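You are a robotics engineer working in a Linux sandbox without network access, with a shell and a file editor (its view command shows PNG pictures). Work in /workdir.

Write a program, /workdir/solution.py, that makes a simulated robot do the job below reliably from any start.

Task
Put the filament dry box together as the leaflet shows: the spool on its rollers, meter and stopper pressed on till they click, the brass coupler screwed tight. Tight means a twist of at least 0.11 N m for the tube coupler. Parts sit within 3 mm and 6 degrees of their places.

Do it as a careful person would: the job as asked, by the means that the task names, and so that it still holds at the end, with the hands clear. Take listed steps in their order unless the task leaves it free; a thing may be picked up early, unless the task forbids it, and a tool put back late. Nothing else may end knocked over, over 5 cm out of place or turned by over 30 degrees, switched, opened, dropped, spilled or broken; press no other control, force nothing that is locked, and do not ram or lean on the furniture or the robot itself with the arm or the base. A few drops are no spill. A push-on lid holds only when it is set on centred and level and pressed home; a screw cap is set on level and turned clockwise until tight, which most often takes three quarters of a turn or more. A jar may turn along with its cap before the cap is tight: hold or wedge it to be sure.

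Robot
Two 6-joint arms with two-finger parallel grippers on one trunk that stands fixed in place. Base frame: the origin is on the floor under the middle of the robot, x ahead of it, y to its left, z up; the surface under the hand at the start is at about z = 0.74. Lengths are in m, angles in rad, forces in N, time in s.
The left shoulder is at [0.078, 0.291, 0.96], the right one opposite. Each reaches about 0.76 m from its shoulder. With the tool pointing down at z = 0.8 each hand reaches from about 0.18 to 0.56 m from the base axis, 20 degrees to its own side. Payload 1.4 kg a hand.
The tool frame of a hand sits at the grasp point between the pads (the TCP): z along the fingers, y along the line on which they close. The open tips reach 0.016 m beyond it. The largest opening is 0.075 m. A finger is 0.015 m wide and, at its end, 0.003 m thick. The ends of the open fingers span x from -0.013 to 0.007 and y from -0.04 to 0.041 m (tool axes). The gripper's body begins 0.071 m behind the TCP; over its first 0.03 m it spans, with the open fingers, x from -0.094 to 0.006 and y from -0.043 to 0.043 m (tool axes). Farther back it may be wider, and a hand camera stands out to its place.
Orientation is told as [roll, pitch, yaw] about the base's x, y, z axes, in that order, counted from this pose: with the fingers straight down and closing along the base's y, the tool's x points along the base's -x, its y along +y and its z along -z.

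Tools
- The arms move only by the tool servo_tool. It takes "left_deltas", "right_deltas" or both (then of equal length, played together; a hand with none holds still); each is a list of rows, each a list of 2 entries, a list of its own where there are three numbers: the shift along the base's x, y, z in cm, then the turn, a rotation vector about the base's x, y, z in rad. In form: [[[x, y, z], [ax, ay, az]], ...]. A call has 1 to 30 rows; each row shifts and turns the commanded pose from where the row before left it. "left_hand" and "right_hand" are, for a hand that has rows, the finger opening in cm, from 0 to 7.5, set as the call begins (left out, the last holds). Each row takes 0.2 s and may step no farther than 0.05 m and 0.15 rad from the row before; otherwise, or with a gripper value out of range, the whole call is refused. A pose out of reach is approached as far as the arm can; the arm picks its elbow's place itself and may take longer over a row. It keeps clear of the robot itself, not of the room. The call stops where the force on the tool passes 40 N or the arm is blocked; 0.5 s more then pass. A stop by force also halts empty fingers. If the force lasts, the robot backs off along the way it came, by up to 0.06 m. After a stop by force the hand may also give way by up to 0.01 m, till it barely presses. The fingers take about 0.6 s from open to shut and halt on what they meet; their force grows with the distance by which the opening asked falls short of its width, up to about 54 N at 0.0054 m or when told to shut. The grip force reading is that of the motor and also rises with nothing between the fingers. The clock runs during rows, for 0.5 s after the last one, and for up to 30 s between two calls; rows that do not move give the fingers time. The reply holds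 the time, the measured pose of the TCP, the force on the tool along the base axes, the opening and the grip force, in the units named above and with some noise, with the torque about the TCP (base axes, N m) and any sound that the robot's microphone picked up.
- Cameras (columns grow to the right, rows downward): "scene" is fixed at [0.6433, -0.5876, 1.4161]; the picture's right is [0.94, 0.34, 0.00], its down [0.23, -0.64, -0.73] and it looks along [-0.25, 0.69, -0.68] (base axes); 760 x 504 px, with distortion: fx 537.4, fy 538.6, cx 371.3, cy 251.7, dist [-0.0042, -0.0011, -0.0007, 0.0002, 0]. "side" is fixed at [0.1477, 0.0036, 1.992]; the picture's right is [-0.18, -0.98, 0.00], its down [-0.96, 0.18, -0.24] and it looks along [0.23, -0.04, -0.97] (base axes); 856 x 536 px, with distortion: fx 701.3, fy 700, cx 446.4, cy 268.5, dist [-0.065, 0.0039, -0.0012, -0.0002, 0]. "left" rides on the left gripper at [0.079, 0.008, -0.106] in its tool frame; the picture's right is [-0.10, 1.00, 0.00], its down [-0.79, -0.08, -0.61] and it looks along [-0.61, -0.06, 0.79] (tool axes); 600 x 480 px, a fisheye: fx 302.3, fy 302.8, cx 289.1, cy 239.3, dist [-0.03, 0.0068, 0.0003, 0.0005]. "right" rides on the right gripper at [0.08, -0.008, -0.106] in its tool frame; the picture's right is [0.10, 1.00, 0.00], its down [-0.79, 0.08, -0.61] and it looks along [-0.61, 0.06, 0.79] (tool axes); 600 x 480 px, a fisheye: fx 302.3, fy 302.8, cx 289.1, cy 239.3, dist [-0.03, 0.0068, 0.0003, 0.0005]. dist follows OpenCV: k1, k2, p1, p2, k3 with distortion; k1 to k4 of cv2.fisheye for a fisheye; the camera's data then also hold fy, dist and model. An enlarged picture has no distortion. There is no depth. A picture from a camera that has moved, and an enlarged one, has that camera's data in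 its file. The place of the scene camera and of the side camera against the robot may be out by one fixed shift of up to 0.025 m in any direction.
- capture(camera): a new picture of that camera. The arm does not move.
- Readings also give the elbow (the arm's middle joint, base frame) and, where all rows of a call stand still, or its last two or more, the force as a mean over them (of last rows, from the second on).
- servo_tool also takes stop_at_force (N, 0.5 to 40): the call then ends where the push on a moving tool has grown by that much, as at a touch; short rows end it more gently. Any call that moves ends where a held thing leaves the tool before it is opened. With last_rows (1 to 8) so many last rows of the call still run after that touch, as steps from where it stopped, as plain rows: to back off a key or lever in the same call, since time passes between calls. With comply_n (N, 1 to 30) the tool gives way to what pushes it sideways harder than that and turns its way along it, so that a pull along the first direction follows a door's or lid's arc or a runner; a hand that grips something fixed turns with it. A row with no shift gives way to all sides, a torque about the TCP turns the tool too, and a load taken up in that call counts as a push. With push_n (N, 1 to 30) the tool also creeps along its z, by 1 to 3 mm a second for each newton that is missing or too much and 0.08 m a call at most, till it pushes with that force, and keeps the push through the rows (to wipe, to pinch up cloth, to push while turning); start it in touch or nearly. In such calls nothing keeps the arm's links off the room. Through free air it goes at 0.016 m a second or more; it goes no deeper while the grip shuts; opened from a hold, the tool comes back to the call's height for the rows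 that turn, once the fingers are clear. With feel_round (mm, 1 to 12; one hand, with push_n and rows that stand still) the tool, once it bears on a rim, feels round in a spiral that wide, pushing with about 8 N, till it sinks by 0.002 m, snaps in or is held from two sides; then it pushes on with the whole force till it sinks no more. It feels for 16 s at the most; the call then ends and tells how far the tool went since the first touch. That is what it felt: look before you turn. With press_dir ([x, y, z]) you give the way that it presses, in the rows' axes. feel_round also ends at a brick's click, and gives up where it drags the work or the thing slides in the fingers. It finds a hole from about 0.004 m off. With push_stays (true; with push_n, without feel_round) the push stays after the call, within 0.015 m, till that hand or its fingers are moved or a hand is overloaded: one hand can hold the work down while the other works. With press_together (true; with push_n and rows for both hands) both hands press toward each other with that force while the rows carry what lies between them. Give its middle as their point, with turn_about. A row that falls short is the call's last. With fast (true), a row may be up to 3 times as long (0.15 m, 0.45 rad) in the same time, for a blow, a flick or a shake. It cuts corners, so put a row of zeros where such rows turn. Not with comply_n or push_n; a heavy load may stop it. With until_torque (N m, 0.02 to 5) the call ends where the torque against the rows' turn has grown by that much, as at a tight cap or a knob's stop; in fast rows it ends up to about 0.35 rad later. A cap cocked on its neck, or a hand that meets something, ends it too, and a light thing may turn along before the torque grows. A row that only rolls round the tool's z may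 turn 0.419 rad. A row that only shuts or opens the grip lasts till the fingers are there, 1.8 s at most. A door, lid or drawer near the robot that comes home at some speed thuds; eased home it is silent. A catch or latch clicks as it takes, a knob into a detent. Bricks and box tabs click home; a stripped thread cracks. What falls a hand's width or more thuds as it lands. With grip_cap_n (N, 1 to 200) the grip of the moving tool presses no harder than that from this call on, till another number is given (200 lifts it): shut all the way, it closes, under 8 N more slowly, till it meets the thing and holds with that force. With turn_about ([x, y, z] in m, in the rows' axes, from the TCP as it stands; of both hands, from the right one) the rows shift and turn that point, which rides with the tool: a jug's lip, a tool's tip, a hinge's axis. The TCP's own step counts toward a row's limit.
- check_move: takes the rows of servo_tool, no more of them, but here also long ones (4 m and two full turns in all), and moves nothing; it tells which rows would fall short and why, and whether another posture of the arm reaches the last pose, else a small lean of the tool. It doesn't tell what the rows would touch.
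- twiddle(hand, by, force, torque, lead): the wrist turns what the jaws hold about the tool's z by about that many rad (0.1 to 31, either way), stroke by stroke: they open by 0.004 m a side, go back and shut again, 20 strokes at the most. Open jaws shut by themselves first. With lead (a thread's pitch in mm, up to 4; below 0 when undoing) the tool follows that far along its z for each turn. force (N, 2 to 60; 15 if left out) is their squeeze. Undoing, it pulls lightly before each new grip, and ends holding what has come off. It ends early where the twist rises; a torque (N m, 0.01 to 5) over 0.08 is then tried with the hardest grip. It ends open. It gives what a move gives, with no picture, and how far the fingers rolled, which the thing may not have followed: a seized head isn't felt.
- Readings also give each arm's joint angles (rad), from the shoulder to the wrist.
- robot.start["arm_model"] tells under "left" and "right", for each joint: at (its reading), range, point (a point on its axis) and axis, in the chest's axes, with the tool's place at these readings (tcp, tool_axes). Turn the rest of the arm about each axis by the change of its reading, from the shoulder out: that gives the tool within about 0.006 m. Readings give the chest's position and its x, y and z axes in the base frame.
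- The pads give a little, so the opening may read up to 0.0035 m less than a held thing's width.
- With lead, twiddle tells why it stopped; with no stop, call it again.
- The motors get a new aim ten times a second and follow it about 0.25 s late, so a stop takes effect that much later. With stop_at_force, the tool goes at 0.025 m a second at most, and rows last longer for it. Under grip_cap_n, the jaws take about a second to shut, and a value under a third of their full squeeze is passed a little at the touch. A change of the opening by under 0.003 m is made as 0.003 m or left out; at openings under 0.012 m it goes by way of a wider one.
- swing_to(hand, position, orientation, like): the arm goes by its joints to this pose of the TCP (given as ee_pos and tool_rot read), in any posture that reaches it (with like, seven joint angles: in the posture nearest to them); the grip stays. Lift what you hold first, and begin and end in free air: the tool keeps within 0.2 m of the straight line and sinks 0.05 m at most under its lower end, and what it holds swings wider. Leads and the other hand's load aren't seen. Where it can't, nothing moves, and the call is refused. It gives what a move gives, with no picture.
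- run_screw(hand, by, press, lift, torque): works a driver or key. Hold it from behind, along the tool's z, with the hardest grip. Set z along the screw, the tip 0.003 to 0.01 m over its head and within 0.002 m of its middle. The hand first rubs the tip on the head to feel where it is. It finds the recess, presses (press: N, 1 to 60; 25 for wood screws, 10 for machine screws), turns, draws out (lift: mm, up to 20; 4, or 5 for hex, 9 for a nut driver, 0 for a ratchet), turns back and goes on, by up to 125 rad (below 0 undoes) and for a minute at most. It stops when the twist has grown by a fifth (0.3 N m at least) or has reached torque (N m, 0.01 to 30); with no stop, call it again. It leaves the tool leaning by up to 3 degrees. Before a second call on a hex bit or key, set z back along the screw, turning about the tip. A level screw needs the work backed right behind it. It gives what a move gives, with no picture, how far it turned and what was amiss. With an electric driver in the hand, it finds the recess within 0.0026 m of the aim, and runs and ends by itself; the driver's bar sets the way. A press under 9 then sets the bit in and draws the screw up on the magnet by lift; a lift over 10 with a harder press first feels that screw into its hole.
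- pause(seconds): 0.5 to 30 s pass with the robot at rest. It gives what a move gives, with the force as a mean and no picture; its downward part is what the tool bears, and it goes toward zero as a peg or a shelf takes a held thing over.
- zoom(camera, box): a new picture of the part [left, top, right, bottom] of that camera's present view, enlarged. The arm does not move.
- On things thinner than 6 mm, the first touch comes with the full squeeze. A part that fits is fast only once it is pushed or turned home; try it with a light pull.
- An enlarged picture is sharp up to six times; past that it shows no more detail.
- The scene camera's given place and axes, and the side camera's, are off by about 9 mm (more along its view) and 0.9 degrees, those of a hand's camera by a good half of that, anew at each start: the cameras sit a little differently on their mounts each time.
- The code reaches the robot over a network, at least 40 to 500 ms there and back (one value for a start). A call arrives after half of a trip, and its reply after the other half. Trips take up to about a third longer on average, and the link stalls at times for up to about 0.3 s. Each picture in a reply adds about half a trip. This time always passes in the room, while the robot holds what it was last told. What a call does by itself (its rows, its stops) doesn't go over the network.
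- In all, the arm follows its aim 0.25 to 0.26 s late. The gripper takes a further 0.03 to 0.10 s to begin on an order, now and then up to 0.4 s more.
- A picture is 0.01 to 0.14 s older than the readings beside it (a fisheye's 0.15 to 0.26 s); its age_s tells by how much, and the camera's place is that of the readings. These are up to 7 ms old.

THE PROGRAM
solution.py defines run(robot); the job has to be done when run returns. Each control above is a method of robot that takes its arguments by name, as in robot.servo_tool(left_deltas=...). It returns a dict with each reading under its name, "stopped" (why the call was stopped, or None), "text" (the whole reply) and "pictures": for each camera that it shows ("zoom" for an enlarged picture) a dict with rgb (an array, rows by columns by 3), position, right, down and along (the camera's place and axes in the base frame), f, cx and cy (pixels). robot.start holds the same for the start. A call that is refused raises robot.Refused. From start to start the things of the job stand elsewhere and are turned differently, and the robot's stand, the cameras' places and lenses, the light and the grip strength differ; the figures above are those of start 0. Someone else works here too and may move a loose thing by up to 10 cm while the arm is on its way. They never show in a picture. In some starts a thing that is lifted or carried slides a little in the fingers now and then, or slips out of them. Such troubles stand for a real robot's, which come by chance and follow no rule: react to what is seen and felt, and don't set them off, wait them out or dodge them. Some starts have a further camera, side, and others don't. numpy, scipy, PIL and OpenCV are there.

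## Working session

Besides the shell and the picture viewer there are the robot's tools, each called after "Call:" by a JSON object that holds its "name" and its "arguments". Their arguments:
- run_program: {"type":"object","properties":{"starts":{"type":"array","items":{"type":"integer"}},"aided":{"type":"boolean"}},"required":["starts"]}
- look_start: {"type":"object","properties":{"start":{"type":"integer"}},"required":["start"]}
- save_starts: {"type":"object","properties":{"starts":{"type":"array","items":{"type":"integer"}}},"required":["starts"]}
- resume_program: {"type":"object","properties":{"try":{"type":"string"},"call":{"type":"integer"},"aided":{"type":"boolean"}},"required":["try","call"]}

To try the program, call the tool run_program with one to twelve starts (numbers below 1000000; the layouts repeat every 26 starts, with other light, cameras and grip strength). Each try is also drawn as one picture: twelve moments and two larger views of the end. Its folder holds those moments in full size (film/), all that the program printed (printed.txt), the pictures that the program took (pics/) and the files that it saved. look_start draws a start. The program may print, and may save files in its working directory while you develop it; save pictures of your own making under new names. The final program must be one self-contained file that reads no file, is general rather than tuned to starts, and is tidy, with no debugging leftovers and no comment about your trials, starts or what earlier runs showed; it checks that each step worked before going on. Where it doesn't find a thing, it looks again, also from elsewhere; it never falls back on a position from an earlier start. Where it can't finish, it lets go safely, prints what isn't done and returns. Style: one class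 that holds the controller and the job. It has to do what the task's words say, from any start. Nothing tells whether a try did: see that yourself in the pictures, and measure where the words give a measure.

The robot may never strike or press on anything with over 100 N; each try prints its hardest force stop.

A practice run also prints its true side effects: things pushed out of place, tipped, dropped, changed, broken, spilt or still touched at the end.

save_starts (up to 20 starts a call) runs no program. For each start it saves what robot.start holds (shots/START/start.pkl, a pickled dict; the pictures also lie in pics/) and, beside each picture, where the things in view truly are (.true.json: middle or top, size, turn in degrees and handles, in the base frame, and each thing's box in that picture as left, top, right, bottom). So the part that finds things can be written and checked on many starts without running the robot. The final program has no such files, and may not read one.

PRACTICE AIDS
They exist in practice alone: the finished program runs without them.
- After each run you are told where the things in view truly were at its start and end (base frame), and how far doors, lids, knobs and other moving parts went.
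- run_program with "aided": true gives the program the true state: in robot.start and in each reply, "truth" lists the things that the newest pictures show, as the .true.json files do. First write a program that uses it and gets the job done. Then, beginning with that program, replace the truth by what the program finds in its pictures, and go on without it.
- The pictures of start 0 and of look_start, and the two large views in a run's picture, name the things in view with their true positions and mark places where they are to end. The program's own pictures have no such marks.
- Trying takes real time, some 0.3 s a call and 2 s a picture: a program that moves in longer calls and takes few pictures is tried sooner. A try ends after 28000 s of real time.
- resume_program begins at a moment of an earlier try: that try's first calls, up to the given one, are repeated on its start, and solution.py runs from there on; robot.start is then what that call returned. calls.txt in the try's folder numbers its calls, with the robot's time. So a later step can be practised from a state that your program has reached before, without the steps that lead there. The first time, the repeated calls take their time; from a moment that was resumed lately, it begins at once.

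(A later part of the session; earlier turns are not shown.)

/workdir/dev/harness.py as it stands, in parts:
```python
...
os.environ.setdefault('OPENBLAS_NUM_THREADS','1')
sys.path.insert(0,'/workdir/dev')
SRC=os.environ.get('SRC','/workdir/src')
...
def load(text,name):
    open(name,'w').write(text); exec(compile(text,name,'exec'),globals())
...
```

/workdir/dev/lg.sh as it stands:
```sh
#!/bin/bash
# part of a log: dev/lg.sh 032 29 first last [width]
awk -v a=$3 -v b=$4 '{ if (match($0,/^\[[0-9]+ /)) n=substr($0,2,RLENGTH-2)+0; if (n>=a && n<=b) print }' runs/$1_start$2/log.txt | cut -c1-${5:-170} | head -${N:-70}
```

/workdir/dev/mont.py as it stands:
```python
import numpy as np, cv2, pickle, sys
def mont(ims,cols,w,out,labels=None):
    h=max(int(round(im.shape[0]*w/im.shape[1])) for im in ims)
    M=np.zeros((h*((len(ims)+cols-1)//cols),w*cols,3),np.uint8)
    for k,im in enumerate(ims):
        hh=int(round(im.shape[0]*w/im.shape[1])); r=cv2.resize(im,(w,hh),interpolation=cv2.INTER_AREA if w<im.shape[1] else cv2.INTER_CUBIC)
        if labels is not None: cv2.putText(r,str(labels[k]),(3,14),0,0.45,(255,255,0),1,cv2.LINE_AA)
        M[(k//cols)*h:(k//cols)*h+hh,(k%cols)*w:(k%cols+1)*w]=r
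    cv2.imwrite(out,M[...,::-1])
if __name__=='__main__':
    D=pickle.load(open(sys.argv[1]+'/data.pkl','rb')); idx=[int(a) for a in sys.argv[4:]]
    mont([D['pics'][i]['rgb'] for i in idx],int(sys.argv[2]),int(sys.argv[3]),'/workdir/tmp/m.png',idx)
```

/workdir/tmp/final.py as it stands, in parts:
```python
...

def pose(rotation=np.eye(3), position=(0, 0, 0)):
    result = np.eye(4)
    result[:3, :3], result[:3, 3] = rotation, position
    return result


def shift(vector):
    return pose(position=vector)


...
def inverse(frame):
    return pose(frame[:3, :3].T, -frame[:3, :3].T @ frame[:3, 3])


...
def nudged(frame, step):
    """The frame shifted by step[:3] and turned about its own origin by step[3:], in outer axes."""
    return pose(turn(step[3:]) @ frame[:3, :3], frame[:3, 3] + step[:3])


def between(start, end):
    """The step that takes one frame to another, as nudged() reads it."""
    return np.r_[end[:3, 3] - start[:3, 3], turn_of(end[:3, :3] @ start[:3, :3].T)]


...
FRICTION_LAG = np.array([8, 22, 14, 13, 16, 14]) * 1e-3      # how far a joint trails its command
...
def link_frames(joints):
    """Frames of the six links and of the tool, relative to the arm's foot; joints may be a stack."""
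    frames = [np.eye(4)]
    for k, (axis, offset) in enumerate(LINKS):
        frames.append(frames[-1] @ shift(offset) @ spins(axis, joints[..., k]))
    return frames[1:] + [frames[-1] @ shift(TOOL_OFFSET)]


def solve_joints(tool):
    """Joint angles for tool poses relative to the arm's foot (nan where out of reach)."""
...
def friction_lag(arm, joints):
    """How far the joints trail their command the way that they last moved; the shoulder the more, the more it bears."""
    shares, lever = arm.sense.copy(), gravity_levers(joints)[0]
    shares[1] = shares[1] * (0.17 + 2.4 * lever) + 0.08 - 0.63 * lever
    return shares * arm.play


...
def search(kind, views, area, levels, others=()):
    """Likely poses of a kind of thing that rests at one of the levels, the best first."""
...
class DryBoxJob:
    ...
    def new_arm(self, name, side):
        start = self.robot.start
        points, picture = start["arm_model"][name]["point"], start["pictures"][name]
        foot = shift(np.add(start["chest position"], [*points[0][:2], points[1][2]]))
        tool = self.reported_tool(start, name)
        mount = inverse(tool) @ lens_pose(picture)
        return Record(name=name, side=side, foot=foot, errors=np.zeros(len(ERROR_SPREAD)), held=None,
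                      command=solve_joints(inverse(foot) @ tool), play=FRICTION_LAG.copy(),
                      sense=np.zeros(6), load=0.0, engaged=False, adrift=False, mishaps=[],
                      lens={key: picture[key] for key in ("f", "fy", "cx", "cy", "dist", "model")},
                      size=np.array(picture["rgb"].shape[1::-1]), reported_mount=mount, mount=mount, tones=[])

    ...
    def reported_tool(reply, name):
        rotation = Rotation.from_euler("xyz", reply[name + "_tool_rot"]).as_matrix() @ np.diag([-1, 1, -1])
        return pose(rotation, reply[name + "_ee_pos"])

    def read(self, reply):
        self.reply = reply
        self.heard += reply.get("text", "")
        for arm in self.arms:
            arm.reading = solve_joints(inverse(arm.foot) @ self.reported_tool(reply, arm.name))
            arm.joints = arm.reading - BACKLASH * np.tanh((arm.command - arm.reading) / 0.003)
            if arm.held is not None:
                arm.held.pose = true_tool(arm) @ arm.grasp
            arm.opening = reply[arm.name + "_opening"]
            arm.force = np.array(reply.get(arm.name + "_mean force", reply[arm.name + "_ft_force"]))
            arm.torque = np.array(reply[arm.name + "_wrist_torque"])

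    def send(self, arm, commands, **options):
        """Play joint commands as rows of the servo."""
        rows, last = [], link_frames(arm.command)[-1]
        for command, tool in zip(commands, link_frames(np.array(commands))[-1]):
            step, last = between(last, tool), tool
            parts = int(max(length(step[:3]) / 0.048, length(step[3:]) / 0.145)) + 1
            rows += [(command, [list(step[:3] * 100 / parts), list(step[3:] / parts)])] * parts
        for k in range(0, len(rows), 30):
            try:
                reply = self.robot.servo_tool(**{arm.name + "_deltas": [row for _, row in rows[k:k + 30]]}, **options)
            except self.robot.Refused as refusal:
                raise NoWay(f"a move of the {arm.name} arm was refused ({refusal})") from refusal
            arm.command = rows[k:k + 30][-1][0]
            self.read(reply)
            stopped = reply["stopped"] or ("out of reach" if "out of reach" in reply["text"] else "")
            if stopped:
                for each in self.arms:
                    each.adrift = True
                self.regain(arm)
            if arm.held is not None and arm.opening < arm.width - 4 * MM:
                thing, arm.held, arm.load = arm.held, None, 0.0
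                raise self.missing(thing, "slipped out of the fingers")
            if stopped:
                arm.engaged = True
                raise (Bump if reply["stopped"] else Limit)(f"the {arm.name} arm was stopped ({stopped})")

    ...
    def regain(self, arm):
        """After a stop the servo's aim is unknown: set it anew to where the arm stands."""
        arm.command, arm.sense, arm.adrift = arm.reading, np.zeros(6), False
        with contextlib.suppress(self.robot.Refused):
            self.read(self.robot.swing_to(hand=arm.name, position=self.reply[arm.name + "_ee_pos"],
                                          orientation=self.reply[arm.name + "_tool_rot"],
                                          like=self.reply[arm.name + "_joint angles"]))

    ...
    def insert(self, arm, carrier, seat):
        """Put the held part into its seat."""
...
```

View /workdir/tmp/m.png

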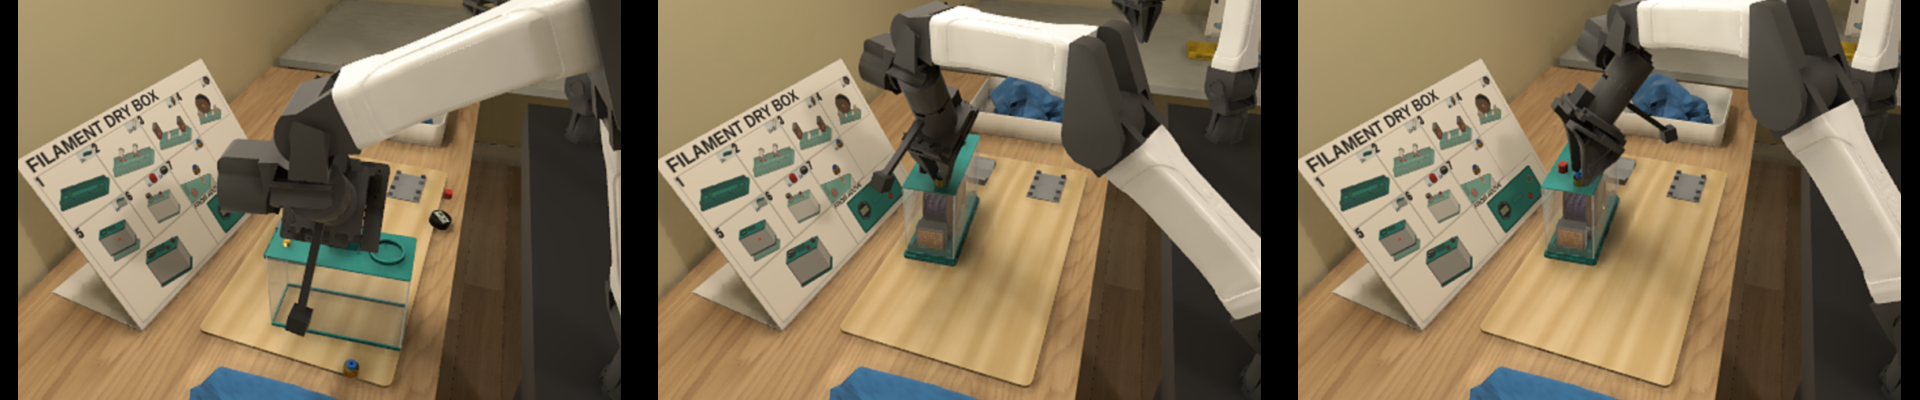

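```bash
cd /workdir && grep -l "met something" runs/03[2-9]_*/log.txt runs/04*_*/log.txt | xargs grep -c "met something"; ls runs/*/tape.pkl | wc -l; cat > tmp/settle_stats.py <<'EOF'
import re,glob,numpy as np
rows=[]
for f in sorted(glob.glob('/workdir/runs/03[2-9]_*/log.txt')+glob.glob('/workdir/runs/04*_*/log.txt')):
    L=open(f).read().split('\n')
    for i,l in enumerate(L):
        if ' TAKE ' in l:
            m=re.search(r'TAKE (\w+( \d)?) (\w+) cost (\S+) width (\d+) tilt (\d+) to (\w+)',l)
            S=[]
            for j in range(i+1,min(i+14,len(L))):
                if 'TAKE' in L[j] or 'hold' in L[j] or 'stroke' in L[j] or 'Trying' in L[j]: break
                if 'settle' in L[j]: S.append(L[j])
            if len(S)==2 and m:
                a=re.findall(r'\[([^\]]*)\]',S[1]); e=np.array(a[2].split(),float); n=int(re.search(r'(\d+) steps',S[1]).group(1))
                nxt=L[j] if j<len(L) else ''
                rows.append((m.group(1).split()[0],'screw' if 'stroke' in nxt else 'try' if 'Trying' in nxt else 'take',int(m.group(6)),e,n,f.split('/')[3],l[:14],nxt))
import collections
for key in sorted(set((r[0],r[1]) for r in rows)):
    R=[r for r in rows if (r[0],r[1])==key]; E=np.array([r[3] for r in R]); lev=np.hypot(E[:,0],E[:,1])
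    print(key,len(R),'5 steps',sum(r[4]==5 for r in R),'level pct',np.percentile(lev,[50,90,99,100]).round(1),'z pct',np.percentile(E[:,2],[0,1,10,50,90,99,100]).round(1))
for r in rows:
    if np.hypot(*r[3][:2])>3.2 or abs(r[3][2])>2.8 or r[1]=='try': print(r[0],r[1],r[2],r[3],r[4],r[5],r[6],r[7][:70])
EOF
python3 tmp/settle_stats.py
```

```text
runs/032_start29/log.txt:1
runs/032_start32/log.txt:1
runs/037_start37/log.txt:6
runs/039_start1/log.txt:4
runs/041_start24/log.txt:1
runs/044_start16/log.txt:1
152
('cartridge', 'take') 162 5 steps 18 level pct [0.9 1.6 3.1 3.7] z pct [-3.3 -2.  -0.9  0.1  0.9  1.9  4. ]
('cartridge', 'try') 1 5 steps 0 level pct [0.3 0.3 0.3 0.3] z pct [-0.5 -0.5 -0.5 -0.5 -0.5 -0.5 -0.5]
('coupler', 'screw') 159 5 steps 38 level pct [ 0.7  1.7  5.6 10.6] z pct [-3.  -2.2 -1.2  0.1  1.1  3.6  4.4]
('coupler', 'take') 96 5 steps 8 level pct [1.  1.5 1.7 1.7] z pct [-1.5 -1.3 -0.6  0.   0.8  1.2  1.3]
('coupler', 'try') 1 5 steps 0 level pct [0.5 0.5 0.5 0.5] z pct [0. 0. 0. 0. 0. 0. 0.]
('hood', 'take') 92 5 steps 16 level pct [0.9 1.7 3.7 3.7] z pct [-4.9 -3.  -1.   0.   0.9  1.4  1.4]
('hood', 'try') 2 5 steps 2 level pct [4.6 5.6 5.9 5.9] z pct [-10.6 -10.5  -9.8  -6.6  -3.3  -2.6  -2.5]
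('meter', 'take') 128 5 steps 12 level pct [0.9 1.4 2.1 2.6] z pct [-2.6 -2.1 -0.8  0.   0.8  1.1  1.2]
('meter', 'try') 1 5 steps 1 level pct [2. 2. 2. 2.] z pct [-3.1 -3.1 -3.1 -3.1 -3.1 -3.1 -3.1]
('roller', 'take') 121 5 steps 12 level pct [0.9 1.5 3.7 6. ] z pct [-3.9 -3.  -1.1  0.   0.9  1.3  1.4]
('roller', 'try') 2 5 steps 1 level pct [4.9 7.5 8.1 8.1] z pct [-5.2 -5.1 -4.6 -2.4 -0.1  0.4  0.5]
('spool', 'take') 61 5 steps 3 level pct [0.7 1.2 1.7 1.7] z pct [-1.8 -1.6 -1.   0.1  1.1  1.3  1.3]
('stopper', 'take') 99 5 steps 8 level pct [0.9 1.5 2.5 2.8] z pct [-2.7 -1.7 -0.8  0.1  0.7  1.5  2.8]
roller take 18 [-2.3 -0.4 -3.1  3.8  7.   2.5] 5 032_start28 [86 203s] TAKE [101 227s]   hold open 15.1 sup 0.45 seen 0.40 moved [-0.4 -0.   1.1  
roller try 18 [ -5.9   5.6  -5.2  31.9 -24.5   9.9] 5 032_start32 [95 278s] TAKE Trying again: the right hand met something.
coupler screw 40 [  0.9   0.    2.9   8.  -36.1 -11.9] 5 032_start62 [606 1310s] TA [622 1339s]   stroke 1 [  0.   -0.6  -0.1  -0.3  -1.3 -42.6] F [4.2 0.
coupler screw 20 [-0.5  0.2 -3.  -1.2  1.2 -3.3] 5 034_start30 [786 1279s] TA [802 1304s]   stroke 1 [  0.6   0.2   0.8  -4.3   2.9 -43. ] F [ 3.8 -
coupler screw 30 [  3.   -3.    2.5 -14.6 -12.   -0.2] 5 034_start39 [782 1520s] TA [798 1549s]   stroke 1 [  0.2   0.1   0.4  -6.7 -10.  -43.7] F [ 4.  -
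hood take 35 [  2.9   2.3   1.3  26.1 -10.5  -4.1] 5 034_start47 [239 544s] TAK [252 593s]   hold open 43.9 sup 0.45 seen 0.71 moved [ 0.2 -1.2  0.1  
cartridge take 20 [-2.3  2.4 -3.3  3.4  8.3 -5.7] 5 034_start61 [185 382s] TAK [202 422s]   hold open 21.6 sup 0.44 seen 0.47 moved [ 0.3  0.1 -0.1  
coupler screw 40 [  9.5  -4.8   3.3   5.5 -94.5  -0.4] 5 034_start61 [664 1310s] TA [679 1338s]   stroke 1 [ -0.1   0.3   0.3  -1.8   4.4 -38.7] F [ 3.3 -
hood take 40 [  2.3  -0.8  -4.9 -10.3  43.  -26. ] 5 036_start4 [157 451s] TAK [172 482s]   hold open 44.9 sup 0.24 seen 0.68 moved [ -1.2  -6.6  -0.
hood take 41 [ 3.3 -1.  -0.1 -8.6 -0.7 -3.1] 5 036_start4 [192 530s] TAK [205 556s]   hold open 44.1 sup 0.42 seen 0.71 moved [-0.7 -1.   0.3  
coupler screw 40 [  1.6   1.1   3.7  11.3 -24.9  -3.7] 5 037_start50 [587 999s] TAK [603 1023s]   stroke 1 [ -0.1  -1.1  -0.5   0.1  -1.1 -48. ] F [4.4 1.
coupler screw 30 [ 1.2 -2.   4.4  0.6 -4.1  7.4] 5 037_start54 [546 1041s] TA [562 1070s]   stroke 1 [ -1.7   0.9   0.3  -7.1  -4.2 -51.7] F [ 5.1 -
coupler screw 40 [  2.1  -0.9   3.6   3.7 -15.6   3.5] 5 037_start54 [579 1100s] TA [595 1128s]   stroke 1 [ -1.9   1.1   0.5 -10.6  -5.9 -50.3] F [ 4.5 -
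coupler screw 30 [-4.   2.8 -1.3 17.3 18.4 -2.8] 5 037_start54 [612 1159s] TA [629 1190s]   stroke 1 [ -2.2   0.8   0.6  -7.9  -5.9 -59.2] F [ 4.4 -
coupler screw 40 [-3.1  1.9 -0.3  9.7  7.1  3.2] 5 037_start54 [645 1218s] TA [662 1248s]   stroke 1 [ -3.6   0.7   0.5  -8.9   1.3 -52.8] F [ 4.5 -
coupler screw 30 [-2.7  1.8  0.7  5.  13.2  5.4] 5 037_start54 [679 1279s] TA [696 1309s]   stroke 1 [ -2.    0.8   0.6  -7.7  -7.9 -49.8] F [ 4.9 -
coupler screw 29 [-5.3  4.   0.  56.5  2.5  4.7] 5 037_start54 [710 1328s] TA [726 1353s]   stroke 1 [ -3.    0.5   0.1  -6.5  -6.9 -49.9] F [ 5.1 -
hood try 30 [ -0.    5.9 -10.6  49.1  -0.6 -24.7] 5 039_start1 [416 902s] TAK Trying again: the left arm was stopped (stopped in row 1 (left hand): 
hood try 33 [ 0.1  3.3 -2.5  5.8 -7.1  3. ] 5 039_start1 [455 1024s] TA Trying again: the hood was missed by the fingers.
hood take 15 [  3.6   0.7  -2.5  -1.8 -10.8   3.1] 5 039_start13 [214 441s] TAK [228 465s]   hold open 43.9 sup 0.43 seen 0.65 moved [-0.9 -0.2  1.1  
cartridge take 0 [  0.2   0.5   4.   -3.  -13.4  -0.8] 5 039_start17 [109 240s] TAK [123 265s]   hold open 21.6 sup 0.32 seen 0.48 moved [  0.    0.3  -0.
cartridge take 19 [  3.7   0.    2.5  -0.1 -24.3   7.4] 5 039_start21 [140 265s] TAK [154 286s]   hold open 49.7 sup 0.00 seen 0.00 moved [0. 0. 0. 0. 0. 0
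coupler try 11 [-0.3  0.4  0.   3.7 -2.7  5.3] 4 041_start24 [741 1394s] TA Trying again: the coupler slipped out of the fingers.
roller try 22 [  1.3   0.9   0.5  -2.6 -12.1  -2.7] 2 041_start3 [39 105s] TAKE Trying again: the roller 1 was missed by the fingers.
roller take 30 [  3.6   1.7   0.8  16.1 -17.2  13. ] 5 041_start9 [38 108s] TAKE [52 162s]   hold open 15.1 sup 0.71 seen 0.27 moved [ 2.7  0.4  2.3 10
roller take 42 [-5.7 -1.8 -3.9  2.4 13.7  3.5] 5 041_start9 [95 250s] TAKE [109 278s]   hold open 14.9 sup 0.60 seen 0.39 moved [ 1.4  0.1  0.1 -
cartridge try 49 [ -0.2   0.2  -0.5  -2.8 -26.6  -3.8] 3 041_start9 [203 516s] TAK Trying again: the cartridge 1 was missed by the fingers.
meter try 19 [-0.4 -2.  -3.1 -6.9 -6.8 -8.1] 5 044_start16 [126 369s] TAK Trying again: the meter was missed by the fingers.
```

```bash
cd /workdir && cat > tmp/tp.py <<'EOF'
import sys; sys.path.insert(0,'/workdir/dev')
from harness import *
folder,a,b=sys.argv[1],int(sys.argv[2]),int(sys.argv[3])
d=pickle.load(open(folder+'/tape.pkl','rb')); st=d['start']
np.set_printoptions(precision=0,suppress=True,linewidth=200)
cmd={}
for name in('left','right'):
    pts=st['arm_model'][name]['point']; foot=shift(np.add(st['chest position'],[*pts[0][:2],pts[1][2]]))
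    cmd[name]=[foot,DryBoxJob.reported_tool(st,name)]
for i,(n,k,r) in enumerate(d['log'],1):
    if isinstance(r,str): 
        if a<=i<=b: print(i,n,'REFUSED',r[:100])
        continue
    for name in('left','right'):
        foot,T=cmd[name]
        used=False
        if n=='servo_tool' and name+'_deltas' in k:
            for s,w in k[name+'_deltas']: T=nudged(T,np.r_[np.array(s)/100,w])
            used=True
        if n=='swing_to' and k['hand']==name:
            T=pose(Rotation.from_euler('xyz',k['orientation']).as_matrix()@np.diag([-1,1,-1]),k['position']); used=True
        cmd[name][1]=T
        if used and a<=i<=b:
            q=solve_joints(inverse(foot)@DryBoxJob.reported_tool(r,name)); c=solve_joints(inverse(foot)@T)
            print(i,n[:2],name[0],len(k.get(name+'_deltas',[])),'q',q*1000,'lead',(c-q)*1000,'F',np.array(r[name+'_ft_force']),'op',round(r[name+'_opening']*1000),r.get('stopped') or '')
    if n in('zoom','capture') and a<=i<=b: print(i,n)
EOF
python3 tmp/tp.py runs/034_start61 664 680; N=30 dev/lg.sh 034 61 660 680; python3 tmp/tp.py runs/037_start54 710 727; N=30 dev/lg.sh 037 54 708 727
```

```text
664 zoom
665 se l 29 q [-530.  708. 1028.  970.  593. -991.] lead [ -6. -59.  51. -39.  15.  -7.] F [ 5. -2.  1.] op 42 
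666 zoom
667 se l 4 q [-503.  701. 1077.  887.  570. -947.] lead [ 11. -51.  47. -37. -19.  28.] F [ 5. -4.  2.] op 42 
668 se l 4 q [-504.  744. 1096.  879.  584. -938.] lead [ 12.   2.  39. -29.  13.  23.] F [0. 0. 1.] op 42 
669 se l 3 q [-503.  717. 1092.  883.  574. -934.] lead [ 11. -56.  43. -33. -15.  20.] F [ 4. -3.  1.] op 42 
670 se l 7 q [-489.  755. 1103.  851.  562. -915.] lead [ 23.  24.  40. -60. -19.  22.] F [-7.  1.  4.] op 42 
671 zoom
672 se l 3 q [-464.  775. 1036.  818.  556. -933.] lead [  7.   4.  19. -35. -13.  -9.] F [-5.  2. -2.] op 42 
673 se l 4 q [-463.  775. 1037.  934.  521. -924.] lead [  7.   5.  18. -12. -17.  19.] F [-4.  4. -2.] op 42 
674 se l 3 q [-463.  778. 1031.  895.  512. -923.] lead [  7.   2.  25. -34. -14.  18.] F [-2.  0.  1.] op 42 
675 se l 3 q [-463.  776. 1034.  889.  511. -921.] lead [  6.   5.  21. -28. -13.  21.] F [-3.  0.  1.] op 42 
676 se l 3 q [-463.  780. 1031.  942.  513. -920.] lead [  7.   1.  25. -16. -15.  21.] F [-4.  3. -1.] op 42 
677 se l 1 q [-463.  781. 1030.  930.  492. -919.] lead [ 7.  0. 26. -3.  6. 19.] F [-3.  2.  0.] op 20 
678 se l 1 q [-464.  780. 1030.  929.  493. -918.] lead [ 7.  1. 25. -2.  5. 19.] F [-2.  1.  0.] op 20 
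679 se l 3 q [-459.  767. 1053.  903.  469. -875.] lead [  9. -29.  69. -25. -41.  31.] F [ 4. -2.  5.] op 20 
680 se l 3 q [-456.  742. 1100.  856.  451. -823.] lead [ 10. -24.  61. -17. -43.  32.] F [ 3. -2.  6.] op 20 
[660 1304s]   stroke 1 [  1.2   1.4   0.2   5.6  -2.3 -45.5] F [-4.7  2.4  4.6] T [-90. 140.  90.] [(-106.0, 0.908), (85.0, 0.838)]
[664 1310s]   refit hood sup 0.55 seen 0.18 moved [  3.5  -0.8   0.2   0.7  -1.2 -17.7]
[664 1310s]   refit coupler sup 0.68 seen 0.70 moved [ -1.3   0.3   0.9 -61.   38.    3.4]
[664 1310s]   judge coupler seated [2.3 2.5] 0.3deg False 1.53 [([-75.0, -14.6, 162.5], -11.0, 0)]
[664 1310s] TAKE coupler left cost 5.20 width 22 tilt 40 to hood
[666 1317s]   refit coupler sup 0.70 seen 0.71 moved [ -3.7  -3.3   0.8  -2.    0.7 -17.4]
[669 1322s]   settle [-2.2  2.5 -8.9] -> [  0.3  -0.2   3.6 -10.3  -6.5   2.1] 2 steps
[671 1324s]   refit coupler sup 0.55 seen 0.60 moved [-1.7  0.1 -2.2 -1.  -4.   3. ]
[676 1332s]   settle [7.1 2.  5.6] -> [  9.5  -4.8   3.3   5.5 -94.5  -0.4] 5 steps
[679 1338s]   stroke 1 [ -0.1   0.3   0.3  -1.8   4.4 -38.7] F [ 3.3 -2.7  4.8] T [-130. -170.   70.] [(-108.0, 0.908), (85.0, 0.837)]
[680 1339s]   stroke 1 [ -0.6   0.5  -0.    0.4  -3.2 -47.5] F [ 3.4 -2.5  4.8] T [ -80. -130.   80.] [(-111.0, 0.908), (85.0, 0.837)]
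710 zoom
711 se l 12 q [ -625.   709.   987.  1318.   481. -1200.] lead [-13.  57. -81.  56.  22. -25.] F [-3.  4. -1.] op 42 
712 zoom
713 se l 4 q [ -591.   719.  1038.  1268.   459. -1179.] lead [  1.  46. -40.  13. -13.  10.] F [-2.  1.  1.] op 42 
714 se l 3 q [ -598.   720.  1042.  1259.   458. -1176.] lead [-14.  48. -34.  22. -12.   6.] F [-1.  1.  1.] op 42 
715 se l 3 q [ -604.   726.  1035.  1262.   455. -1177.] lead [-14.  42. -50.  19.  -9.   7.] F [-3.  4. -1.] op 42 
716 se l 4 q [ -603.   673.  1032.  1256.   462. -1174.] lead [-15.  -1. -65.  26.  20.   4.] F [ 0.  1. -1.] op 42 
717 se l 9 q [ -574.   726.  1092.  1203.   467. -1159.] lead [  4.  49. -31.  22.  20.   3.] F [-1. -2.  0.] op 42 
718 zoom
719 se l 3 q [ -573.   730.  1096.  1195.   459. -1157.] lead [  3.  45. -14.   0. -26.   3.] F [ 1. -2.  6.] op 42 
720 se l 3 q [ -572.   730.  1094.  1193.   454. -1150.] lead [  2.  44. -31. -14. -32.  -1.] F [-2.  1.  6.] op 42 
721 se l 3 q [ -569.   731.  1091.  1194.   443. -1147.] lead [ -1.  44. -46. -29. -33.  -5.] F [-6.  4.  2.] op 42 
722 se l 3 q [ -568.   730.  1090.  1157.   417. -1145.] lead [ -2.  44. -63.  -6. -23.  -7.] F [-5.  3. -1.] op 42 
723 se l 3 q [ -568.   731.  1075.  1151.   421. -1146.] lead [ -2.  43. -64.  26.  24.  -6.] F [-4.  2. -0.] op 42 
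724 se l 1 q [ -568.   732.  1073.  1169.   436. -1144.] lead [ -2.  42. -63.   8.   8.  -8.] F [-5.  2.  1.] op 21 
725 se l 1 q [ -568.   732.  1073.  1169.   436. -1142.] lead [ -2.  42. -63.   8.   9.  -9.] F [-6.  3. -0.] op 20 
726 se l 3 q [ -568.   691.  1145.  1107.   419. -1086.] lead [ -2.   2. -22.  40. -32.  16.] F [ 5. -3.  2.] op 20 
727 se l 3 q [ -561.   695.  1144.  1096.   402. -1034.] lead [ 10.  64.   3.  17. -27.  18.] F [ 1. -2. 11.] op 20 
[710 1328s]   refit hood sup 0.52 seen 0.13 moved [  0.9   2.2  -0.7   4.9   1.9 -14.6]
[710 1328s]   refit coupler sup 0.80 seen 0.61 moved [-0.6 -3.   1.6  0.3 -9.1  5.5]
[710 1328s]   judge coupler seated [2.  1.4] 0.5deg False 3.03 [([-74.8, -14.3, 160.5], 165.0, 0)]
[710 1328s] TAKE coupler left cost 4.19 width 22 tilt 29 to hood
[712 1332s]   refit coupler sup 0.78 seen 0.60 moved [-1.4 -1.1 -0.1 -6.3  6.1  0.1]
[716 1338s]   settle [ 3.4 -7.   5.9] -> [  0.8  -1.1 -16.8  30.   32.    7.1] 3 steps
[718 1341s]   refit coupler sup 0.45 seen 0.53 moved [ 0.8 -0.4 -0.8  3.  -2.1 -4.3]
[723 1348s]   settle [ 6.8 -6.8  2.2] -> [-5.3  4.   0.  56.5  2.5  4.7] 5 steps
[726 1353s]   stroke 1 [ -3.    0.5   0.1  -6.5  -6.9 -49.9] F [ 5.1 -3.5  2.8] T [ 30. -10. 160.] [(73.0, 0.906), (88.0, 0.838)]
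[727 1354s]   stroke 1 [  0.1  -1.4  -1.7   2.7  13.9 -48.5] F [ 0.7 -2.5 10. ] T [ 90. -20. 240.] [(73.0, 0.906), (88.0, 0.837)]
```

```bash
cd /workdir && grep -n -B4 "met something" runs/037_start37/log.txt | cut -c1-170 | head -40
```

```text
422-[656 1097s]   stroke 5 [   1.     0.1    0.1   -0.1   -3.1 -244.5] F [-4.7  1.7  4.3] T [-70. 170. 100.] [(-86.0, 0.909), (94.0, 0.837)]
423-[657 1099s]   stroke 5 [   0.7   -0.     0.6    4.5   -2.9 -241.9] F [-4.4  1.5  3.9] T [ 10. 160. 110.] [(-100.0, 0.909), (94.0, 0.838)]
424-[658 1101s]   stroke 5 [   0.8   -0.5    0.1    0.7   -3.9 -248. ] F [-4.3  1.3  3.6] T [ 30. 200. 110.] [(-114.0, 0.909), (94.0, 0.838)]
425-[659 1103s]   stroke 4 [   1.3   -0.6    0.5   -1.8    2.9 -195.6] F [-4.7  1.3  3. ] T [ 70. 140. 100.] [(-125.0, 0.909), (94.0, 0.838)]
426:Trying again: the left hand met something.
--
441-[685 1145s]   stroke 5 [   1.     0.7    0.1   -0.9   -1.5 -242.9] F [-4.7  1.8  4.2] T [  0. 150. 110.] [(140.0, 0.908), (94.0, 0.837)]
442-[686 1147s]   stroke 5 [   0.2   -0.5    0.1    4.8   -5.9 -243.7] F [-4.2  1.6  4.3] T [  0. 120.  80.] [(126.0, 0.908), (94.0, 0.838)]
443-[687 1149s]   stroke 5 [   1.7    0.3    0.3   -0.9    0.4 -248. ] F [-4.8  1.9  4.3] T [110. 140.  50.] [(111.0, 0.908), (94.0, 0.837)]
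444-[688 1152s]   stroke 5 [   1.3   -0.7    0.7   -2.    -2.1 -241.4] F [-5.2  1.3  4.3] T [ 80. 130.  80.] [(97.0, 0.908), (94.0, 0.838)]
445:Trying again: the left hand met something.
--
461-[719 1200s]   stroke 5 [   1.7    0.1    0.5    5.6    1.5 -250.3] F [-4.7  1.5  5.4] T [-10. 100.  90.] [(-12.0, 0.908), (94.0, 0.837)]
462-[720 1202s]   stroke 5 [   2.1    0.6    0.5   -2.5   -3.3 -238.9] F [-4.4  1.3  5.1] T [-10. 150. 100.] [(-26.0, 0.908), (94.0, 0.837)]
463-[721 1204s]   stroke 5 [   2.2   -0.5    0.4    2.7   -7.1 -243.5] F [-4.5  1.2  4.4] T [100. 160. 120.] [(-40.0, 0.908), (94.0, 0.838)]
464-[722 1206s]   stroke 2 [  0.9  -0.2   0.3   0.4  -2.2 -96.5] F [-4.5  1.4  4.3] T [ 20. 190.  70.] [(-46.0, 0.908), (94.0, 0.838)]
465:Trying again: the left hand met something.
--
480-[749 1250s]   stroke 5 [   1.     0.6    0.3    3.6   -0.2 -245.6] F [-4.7  1.6  4.2] T [-40.  60.  80.] [(-139.0, 0.908), (94.0, 0.837)]
481-[750 1252s]   stroke 5 [   1.3   -0.     0.3   -7.2   -5.4 -247.8] F [-4.7  1.6  4.4] T [ 10. 190.  70.] [(-154.0, 0.908), (94.0, 0.837)]
482-[751 1254s]   stroke 5 [   1.4    0.1    0.2    1.9   -3.8 -243. ] F [-4.9  1.2  4.4] T [ 50. 180.  80.] [(-167.0, 0.908), (94.0, 0.838)]
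483-[752 1256s]   stroke 3 [   0.9   -0.2    0.4   -0.2   -7.5 -147.6] F [-4.1  1.1  4.7] T [ 70. 130.  60.] [(-176.0, 0.908), (94.0, 0.838)]
484:Trying again: the left hand met something.
--
499-[782 1303s]   stroke 5 [   1.6    1.4   -0.     1.6    1.  -248.5] F [-4.6  1.5  4.8] T [10. 90. 60.] [(90.0, 0.907), (94.0, 0.837)]
500-[783 1305s]   stroke 5 [   1.5   -0.1    0.4   -7.1   -3.4 -246.7] F [-4.9  1.6  4.8] T [-30.  70. 110.] [(76.0, 0.907), (94.0, 0.837)]
501-[784 1307s]   stroke 5 [   2.     0.1   -0.     8.4   -5.3 -239.3] F [-5.3  1.4  4.6] T [ 30. 180.  90.] [(63.0, 0.907), (94.0, 0.837)]
502-[785 1309s]   stroke 4 [   0.8   -0.9    0.6   -5.3   -3.9 -194. ] F [-5.3  1.6  4.8] T [ 70. 160.  80.] [(52.0, 0.907), (94.0, 0.838)]
503:Trying again: the left hand met something.
--
540-[841 1402s]   stroke 5 [   0.8    0.2   -0.1    0.6   -7.7 -240.7] F [-4.1  1.8  4.8] T [-30. 150.  70.] [(176.0, 0.906), (94.0, 0.837)]
541-[842 1404s]   stroke 5 [   1.8    0.7    0.1    6.5    3.1 -246.9] F [-5.1  1.7  4.6] T [ 40.   0. 100.] [(162.0, 0.906), (94.0, 0.837)]
542-[843 1406s]   stroke 5 [   1.9   -0.2    0.6    1.6   -2.3 -244.4] F [-4.7  1.6  4.4] T [ 60. 110.  90.] [(148.0, 0.906), (94.0, 0.837)]
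543-[844 1409s]   stroke 5 [   2.3    0.2    0.5   -7.8    1.7 -245.3] F [-5.   1.3  3.9] T [120. 130.  90.] [(133.0, 0.906), (94.0, 0.838)]
544:Trying again: the left hand met something.
```

```bash
cd /workdir && python3 tmp/tp.py runs/037_start37 656 670;python3 tmp/tp.py runs/037_start37 720 733; python3 - <<'EOF'
import pickle
d=pickle.load(open('/workdir/runs/037_start37/tape.pkl','rb'))
print(d['log'][661][2]['text']); print(d['log'][661][1])
print(d['start']['arm_model']['left']['range'])
EOF
```

```text
656 se l 7 q [-399.  602. 1304.  743. -350.  701.] lead [ 3. 55. -0. 48. -2. 20.] F [-5.  2.  4.] op 20 
657 se l 7 q [-384.  670. 1180.  897. -439.  962.] lead [ 5. 55.  0. 41. -3. 23.] F [-5.  3.  4.] op 20 
658 se l 7 q [-373.  766. 1009. 1096. -502. 1242.] lead [ 6. 57. -3. 37. -1. 20.] F [-4.  1.  4.] op 20 
659 se l 6 q [-367.  882.  798. 1306. -531. 1470.] lead [ 5. 48. 14. 19.  3. 20.] F [-6.  1.  4.] op 20 
660 se l 2 q [-371.  882.  788. 1310. -530. 1467.] lead [ 1. -0. 10. -4. -2.  1.] F [-0. -0. -0.] op 20 
661 se l 1 q [-371.  880.  793. 1308. -531. 1468.] lead [ 0.  1.  6. -2. -2. -0.] F [-3.  1. -1.] op 30 
662 se l 8 q [-332.  931.  579. 1374. -538. 1516.] lead [  7.  20.  -1. 127. -14.   8.] F [-7.  1. -4.] op 30 
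663 sw l 0 q [-333.  943.  589. 1373. -536. 1514.] lead [  0. -12. -10.   1.  -2.   1.] F [ 3. -1.  1.] op 30 
664 se l 2 q [-334.  935.  574. 1362. -536. 1512.] lead [ 0.  8. 15. 12.  1.  1.] F [1. 0. 1.] op 30 
665 se l 1 q [-334.  952.  545. 1365. -535. 1515.] lead [  1. -10.  43.   8.   0.  -1.] F [1. 0. 1.] op 40 
666 se l 30 q [ -598.   646.   952.  1224.   481. -1054.] lead [ -6. -33.  13. -16.  21. -22.] F [ 5. -3.  2.] op 40 
667 se l 5 q [ -619.   726.   909.  1230.   500. -1151.] lead [ -7.  26. -16.  16.  18. -14.] F [-4.  4. -2.] op 40 
668 zoom
669 se l 4 q [ -580.   764.   917.  1190.   468. -1134.] lead [  7.  25.   7.  -9. -15.  18.] F [ 0. -1.  1.] op 40 
670 se l 6 q [ -560.   778.   982.  1108.   464. -1095.] lead [  7.  19.   4.  -4. -11.   8.] F [ 1. -2.  0.] op 40 
720 se l 7 q [-317.  634. 1285.  799. -624. 1016.] lead [ 4. 55. -0. 44. 11. 26.] F [-4.  2.  5.] op 20 
721 se l 7 q [-306.  782. 1020. 1100. -684. 1326.] lead [ 5. 60. -9. 41. 13. 28.] F [-3.  1.  4.] op 20 
722 se l 4 q [-305.  860.  880. 1242. -696. 1452.] lead [  4.  64. -15.  40.  14.  30.] F [-6.  2.  3.] op 20 
723 se l 2 q [-309.  869.  851. 1260. -696. 1455.] lead [  1. -10.  28. -19.  -2.  -5.] F [ 6. -2.  3.] op 20 
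724 se l 1 q [-308.  868.  858. 1258. -695. 1454.] lead [  1.  -8.  22. -16.  -3.  -4.] F [4. 0. 0.] op 30 
725 se l 10 q [-248.  920.  624. 1384. -698. 1536.] lead [  9.  30. -26. 126. -18.  12.] F [-8.  0. -4.] op 30 
726 sw l 0 q [-250.  941.  611. 1382. -697. 1536.] lead [  2. -21.  13.   2.  -1.  -0.] F [ 4. -0.  2.] op 30 
727 se l 2 q [-251.  937.  624. 1375. -695. 1534.] lead [ -1.   4. -13.   7.  -1.   2.] F [-2.  0. -0.] op 30 
728 se l 1 q [-251.  933.  608. 1370. -697. 1534.] lead [-1.  8.  3. 12.  0.  2.] F [-4.  1. -0.] op 40 
729 se l 4 q [-232.  935.  574. 1355. -697. 1550.] lead [  7.  46. -57.  96. -21.  17.] F [-6.  0. -2.] op 40 
730 se l 29 q [ -602.   703.   944.  1168.   456. -1007.] lead [ -8. -31.  10. -11.  20. -17.] F [ 6. -3.  1.] op 40 
731 zoom
732 se l 4 q [ -575.   707.  1009.  1102.   446. -1020.] lead [  8.  32.   3. -12. -16. -14.] F [-1.  1.  0.] op 40 
733 se l 6 q [-552.  729. 1051. 1024.  439. -993.] lead [  6.  34.   2.  -8. -12.  14.] F [-1. -1.  1.] op 40 
t: 1107.0
left_ee_pos: [0.5469, 0.0816, 0.9603]
left_tool_rot: [0.267, -0.534, -1.993]
left_ft_force: [-6.7, 1.2, -4.1]
left_mean force: [-7.58, 0.9, -2.99]
left_wrist_torque: [-0.08, -0.4, -0.02]
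left_opening: 0.0302
left_finger_force: 0.1
left_joint angles: [0.332, 0.932, 0.0, 0.579, 1.374, 1.033, -1.515]
left_elbow: [0.279, 0.224, 1.117]
right_ee_pos: [0.248, -0.4999, 0.9807]
right_tool_rot: [0.03, 0.017, -0.785]
right_ft_force: [0.8, -0.4, 0.5]
right_mean force: [1.1, -1.17, -0.03]
right_wrist_torque: [-0.02, -0.02, -0.01]
right_opening: 0.01
right_finger_force: 0.0
right_joint angles: [-0.827, 0.192, 0.0, 1.614, 1.353, 1.541, -0.042]
right_elbow: [0.1079, -0.3519, 1.2191]
left joints allow a turn about the tool's z of: [0.524, 0.0]
chest position: [0.0002, -0.0001, 0.9599]
chest axes: [[1.0, 0.0, 0.0], [0.0, 1.0, 0.0], [0.0, 0.0, 1.0]]
stops so far: 3
{'left_deltas': [[[np.float64(0.054262575275892955), np.float64(0.4908446674215694), np.float64(-0.14677028356490096)], [np.float64(-0.008474157180695888), np.float64(0.02077707894876506), np.float64(-0.006247533945456978)]], [[np.float64(0.06707455430954856), np.float64(0.2832513207988385), np.float64(0.48359555372654295)], [np.float64(0.00019638312660874888), np.float64(-0.00022530449259616485), np.float64(0.00010482489350508142)]], [[np.float64(0.06670312014189217), np.float64(0.2834468958299946), np.float64(0.4832222819422388)], [np.float64(0.00019961381455076873), np.float64(-0.00022061783556115197), np.float64(0.0001051604105720365)]], [[np.float64(0.066265473902416), np.float64(0.2836580582766812), np.float64(0.4827946377157083)], [np.float64(0.0002029907098409548), np.float64(-0.00021523487019238608), np.float64(0.00010548231295738953)]], [[np.float64(0.0657295960828419), np.float64(0.2838941277842927), np.float64(0.4822882007113616)], [np.float64(0.00020659707338416302), np.float64(-0.00020886225946097712), np.float64(0.00010579016278013584)]], [[np.float64(0.06503645653174739), np.float64(0.2841725041374171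), np.float64(0.48165839871275595)], [np.float64(0.00021058810478865065), np.float64(-0.00020096557245704555), np.float64(0.00010608341421785656)]], [[np.float64(0.0), np.float64(0.0), np.float64(0.0)], [np.float64(0.0), np.float64(0.0), np.float64(0.0)]], [[np.float64(0.0), np.float64(0.0), np.float64(0.0)], [np.float64(0.0), np.float64(0.0), np.float64(0.0)]]]}
[[-2.58309, 3.01942], [-1.53589, 2.05949], [0.0, 0.0], [0.03491, 3.05433], [-1.53589, 1.53589], [0.03491, 3.10669], [-2.05949, 2.05949]]
```

```bash
cd /workdir && cat dev/lag.py | head -40; cat > tmp/drift.py <<'EOF'
import sys; sys.path.insert(0,'/workdir/dev')
from harness import *
import matplotlib; matplotlib.use('Agg'); import matplotlib.pyplot as plt
EOF
python3 -c "import matplotlib" ; ls runs/*/tape.pkl | awk -F/ '{print $2}' | cut -c1-3 | sort | uniq -c | tr '\n' ' '
```

```text
"""command vs reading per call: lag.py folder first last arm"""
import sys; sys.path.insert(0,'/workdir/dev')
from views import *
def lags(folder):
    job,_=load_views(folder,0,0); rp=Replay(folder); cmd={a.name:job.reported_tool(rp.start,a.name) for a in job.arms}
    for n,(name,kw,r) in enumerate(rp.log,1):
        if isinstance(r,str) or 'left_ee_pos' not in r: continue
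        for arm in job.arms:
            rows=kw.get(arm.name+'_deltas')
            if name=='swing_to' and kw['hand']==arm.name:
                cmd[arm.name]=job.reported_tool({arm.name+'_ee_pos':kw['position'],arm.name+'_tool_rot':kw['orientation']},arm.name)
            if not rows: continue
            for s,t in rows: cmd[arm.name]=nudged(cmd[arm.name],np.r_[np.array(s)/100,t])
            T=job.reported_tool(r,arm.name)
            yield n,arm,solve_joints(inverse(arm.foot)@cmd[arm.name]),solve_joints(inverse(arm.foot)@T),between(T,cmd[arm.name]),r,rows
if __name__=='__main__':
    a,b=map(int,sys.argv[2:4])
    for n,arm,c,q,d,r,rows in lags(sys.argv[1]):
        if a<=n<=b: print(n,arm.name,len(rows),'q',np.round(q*100),'lag',mm(c-q).round(),'d',mm(d).round(),'F',r[arm.name+'_ft_force'],'play',mm(arm.play).round())
      2 010      10 011       1 012       1 013       4 014       1 015       1 016       1 017       1 018       3 019       1 020       1 021       2 022       2 024       2 025       4 026       6 027       6 028       7 029       7 030       8 031       8 032       9 034       4 035       4 036       8 037      10 039      10 041      10 042      10 043       8 044 Traceback (most recent call last):
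  File "<string>", line 1, in <module>
    import matplotlib
ModuleNotFoundError: No module named 'matplotlib'
```

```bash
cd /workdir && cat > tmp/drift.py <<'EOF'
import sys; sys.path.insert(0,'/workdir/dev')
from harness import *
def series(folder):
    d=pickle.load(open(folder+'/tape.pkl','rb')); st=d['start']; S={}
    for name in('left','right'):
        pts=st['arm_model'][name]['point']; foot=shift(np.add(st['chest position'],[*pts[0][:2],pts[1][2]]))
        T=DryBoxJob.reported_tool(st,name); sense=np.zeros(6); c0=solve_joints(inverse(foot)@T); out=[]; q0=c0; reset=0
        for i,(n,k,r) in enumerate(d['log'],1):
            if isinstance(r,str): continue
            if n=='swing_to' and k['hand']==name:
                T=pose(Rotation.from_euler('xyz',k['orientation']).as_matrix()@np.diag([-1,1,-1]),k['position']); reset+=1; c0=solve_joints(inverse(foot)@T)
            if n=='servo_tool' and name+'_deltas' in k:
                Ts=[]
                for s,w in k[name+'_deltas']: T=nudged(T,np.r_[np.array(s)/100,w]); Ts.append(T)
                C=solve_joints(inverse(foot)@np.array(Ts)); 
                for c in C:
                    sense=np.where(np.abs(c-c0)>1e-5,np.sign(c-c0),sense); c0=c
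                M=DryBoxJob.reported_tool(r,name); q=solve_joints(inverse(foot)@M)
                if len(Ts)>=8 and len(Ts)<30 and not r['stopped'] and r[name+'_finger_force']<3:
                    a=Record(sense=sense,play=FRICTION_LAG); e=c0-friction_lag(a,c0)
                    out.append(np.r_[i,reset,between(link_frames(e)[-1],link_frames(q)[-1])*1000,(q-e)*1000,q])
        S[name]=np.array(out)
    return S
if __name__=='__main__':
  np.set_printoptions(precision=1,suppress=True,linewidth=200)
  for f in sys.argv[1:]:
    for name,A in series(f).items():
        for r in np.unique(A[:,1]):
            B=A[A[:,1]==r]
            for part in np.array_split(B,max(1,len(B)//14)):
                if len(part)>4: print(f[5:],name,int(r),int(part[0,0]),int(part[-1,0]),len(part),'med',np.nanmedian(part[:,2:8],0),'mad',1.48*np.nanmedian(np.abs(part[:,2:8]-np.nanmedian(part[:,2:8],0)),0),'j',np.nanmedian(part[:,8:14],0))
EOF
python3 tmp/drift.py runs/034_start61 runs/037_start54 runs/037_start50 runs/037_start37
```

```text
034_start61 left 0 1 423 21 med [ 0.4  0.2 -0.4  0.5  3.3 -0.5] mad [1.4 1.4 0.7 5.6 6.9 1.3] j [ 0.2  4.6 -5.6  4.6  0.2 -1.1]
034_start61 left 0 425 847 20 med [ 1.3 -2.1 -0.5  3.1  4.2  3. ] mad [0.5 0.9 1.  1.7 8.3 1.5] j [ -3.8  12.3 -23.3   8.3   4.4  -8.2]
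034_start61 right 0 3 519 25 med [-0.3  0.1 -0.1 -1.1  0.8  1.1] mad [1.7 1.2 1.9 4.2 4.8 3.7] j [ 0.2  2.4 -1.5  1.2  0.8 -0.5]
037_start54 left 0 1 316 15 med [-0.8  0.2 -0.2 -1.3  1.3  0.6] mad [1.2 1.1 1.3 5.7 4.4 1.3] j [-0.3 -4.1  1.   0.1  2.1 -0.3]
037_start54 left 0 329 734 15 med [-2.4  2.9 -2.4  3.8  7.  -1.4] mad [1.  1.  0.9 7.  2.5 3.1] j [  4.  -12.6  35.4  -9.6   1.5   7.8]
037_start54 right 0 3 743 23 med [-0.5 -0.8 -1.3 -2.6  4.7 -1.8] mad [1.3 1.2 1.6 5.7 9.1 3.5] j [-2.4  1.6  1.5  0.1  1.4 -0.8]
037_start50 left 0 1 39 9 med [-0.6  0.  -1.1  0.1  2.5  0.7] mad [0.7 1.1 1.7 3.9 3.3 1.9] j [ 0.9  0.9  1.5 -0.1 -0.9  0.6]
037_start50 right 0 3 126 14 med [-1.  -0.6 -0.9  0.4  5.2 -0.5] mad [0.5 0.7 0.8 5.2 2.3 2.8] j [-2.5 -0.3  1.6  0.2  1.  -2.5]
037_start50 right 0 153 345 14 med [ 0.2 -1.6 -1.4 -0.9  3.6 -1. ] mad [1.8 1.  0.6 6.5 6.1 3.8] j [-3.9  0.6  2.4  0.7  2.9 -0.2]
037_start50 right 0 356 651 14 med [ 1.5 -1.2 -1.7  1.5  3.3 -3.5] mad [0.6 0.6 0.6 4.3 2.9 2.2] j [-5.3  2.4  2.3 -4.   5.5 -0.5]
037_start37 left 0 1 514 21 med [-0.5  0.2 -0.4  2.8  2.8  0.1] mad [0.9 1.8 1.4 4.5 4.5 3.8] j [-0.6  1.2 -2.   3.6  2.1 -1.3]
037_start37 left 3 532 662 7 med [-0.4  0.3 -0.6 -2.2  3.  -0.6] mad [2.3 1.3 1.4 9.3 9.6 1.4] j [ 0.4  2.2  1.3 -1.1  0.1  1.2]
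037_start37 left 9 885 914 5 med [-0.9 -0.1 -0.5  2.5  5.7 -0.5] mad [1.6 0.5 2.2 4.2 5.  1.4] j [-1.3  3.9 -6.1  4.8  2.2 -2.2]
037_start37 right 0 3 319 20 med [-0.6 -0.7 -0.5 -0.3  2.  -0.9] mad [1.3 1.2 1.4 7.  5.6 3. ] j [-1.3 -0.7  1.3  2.9 -1.7 -1.4]
```

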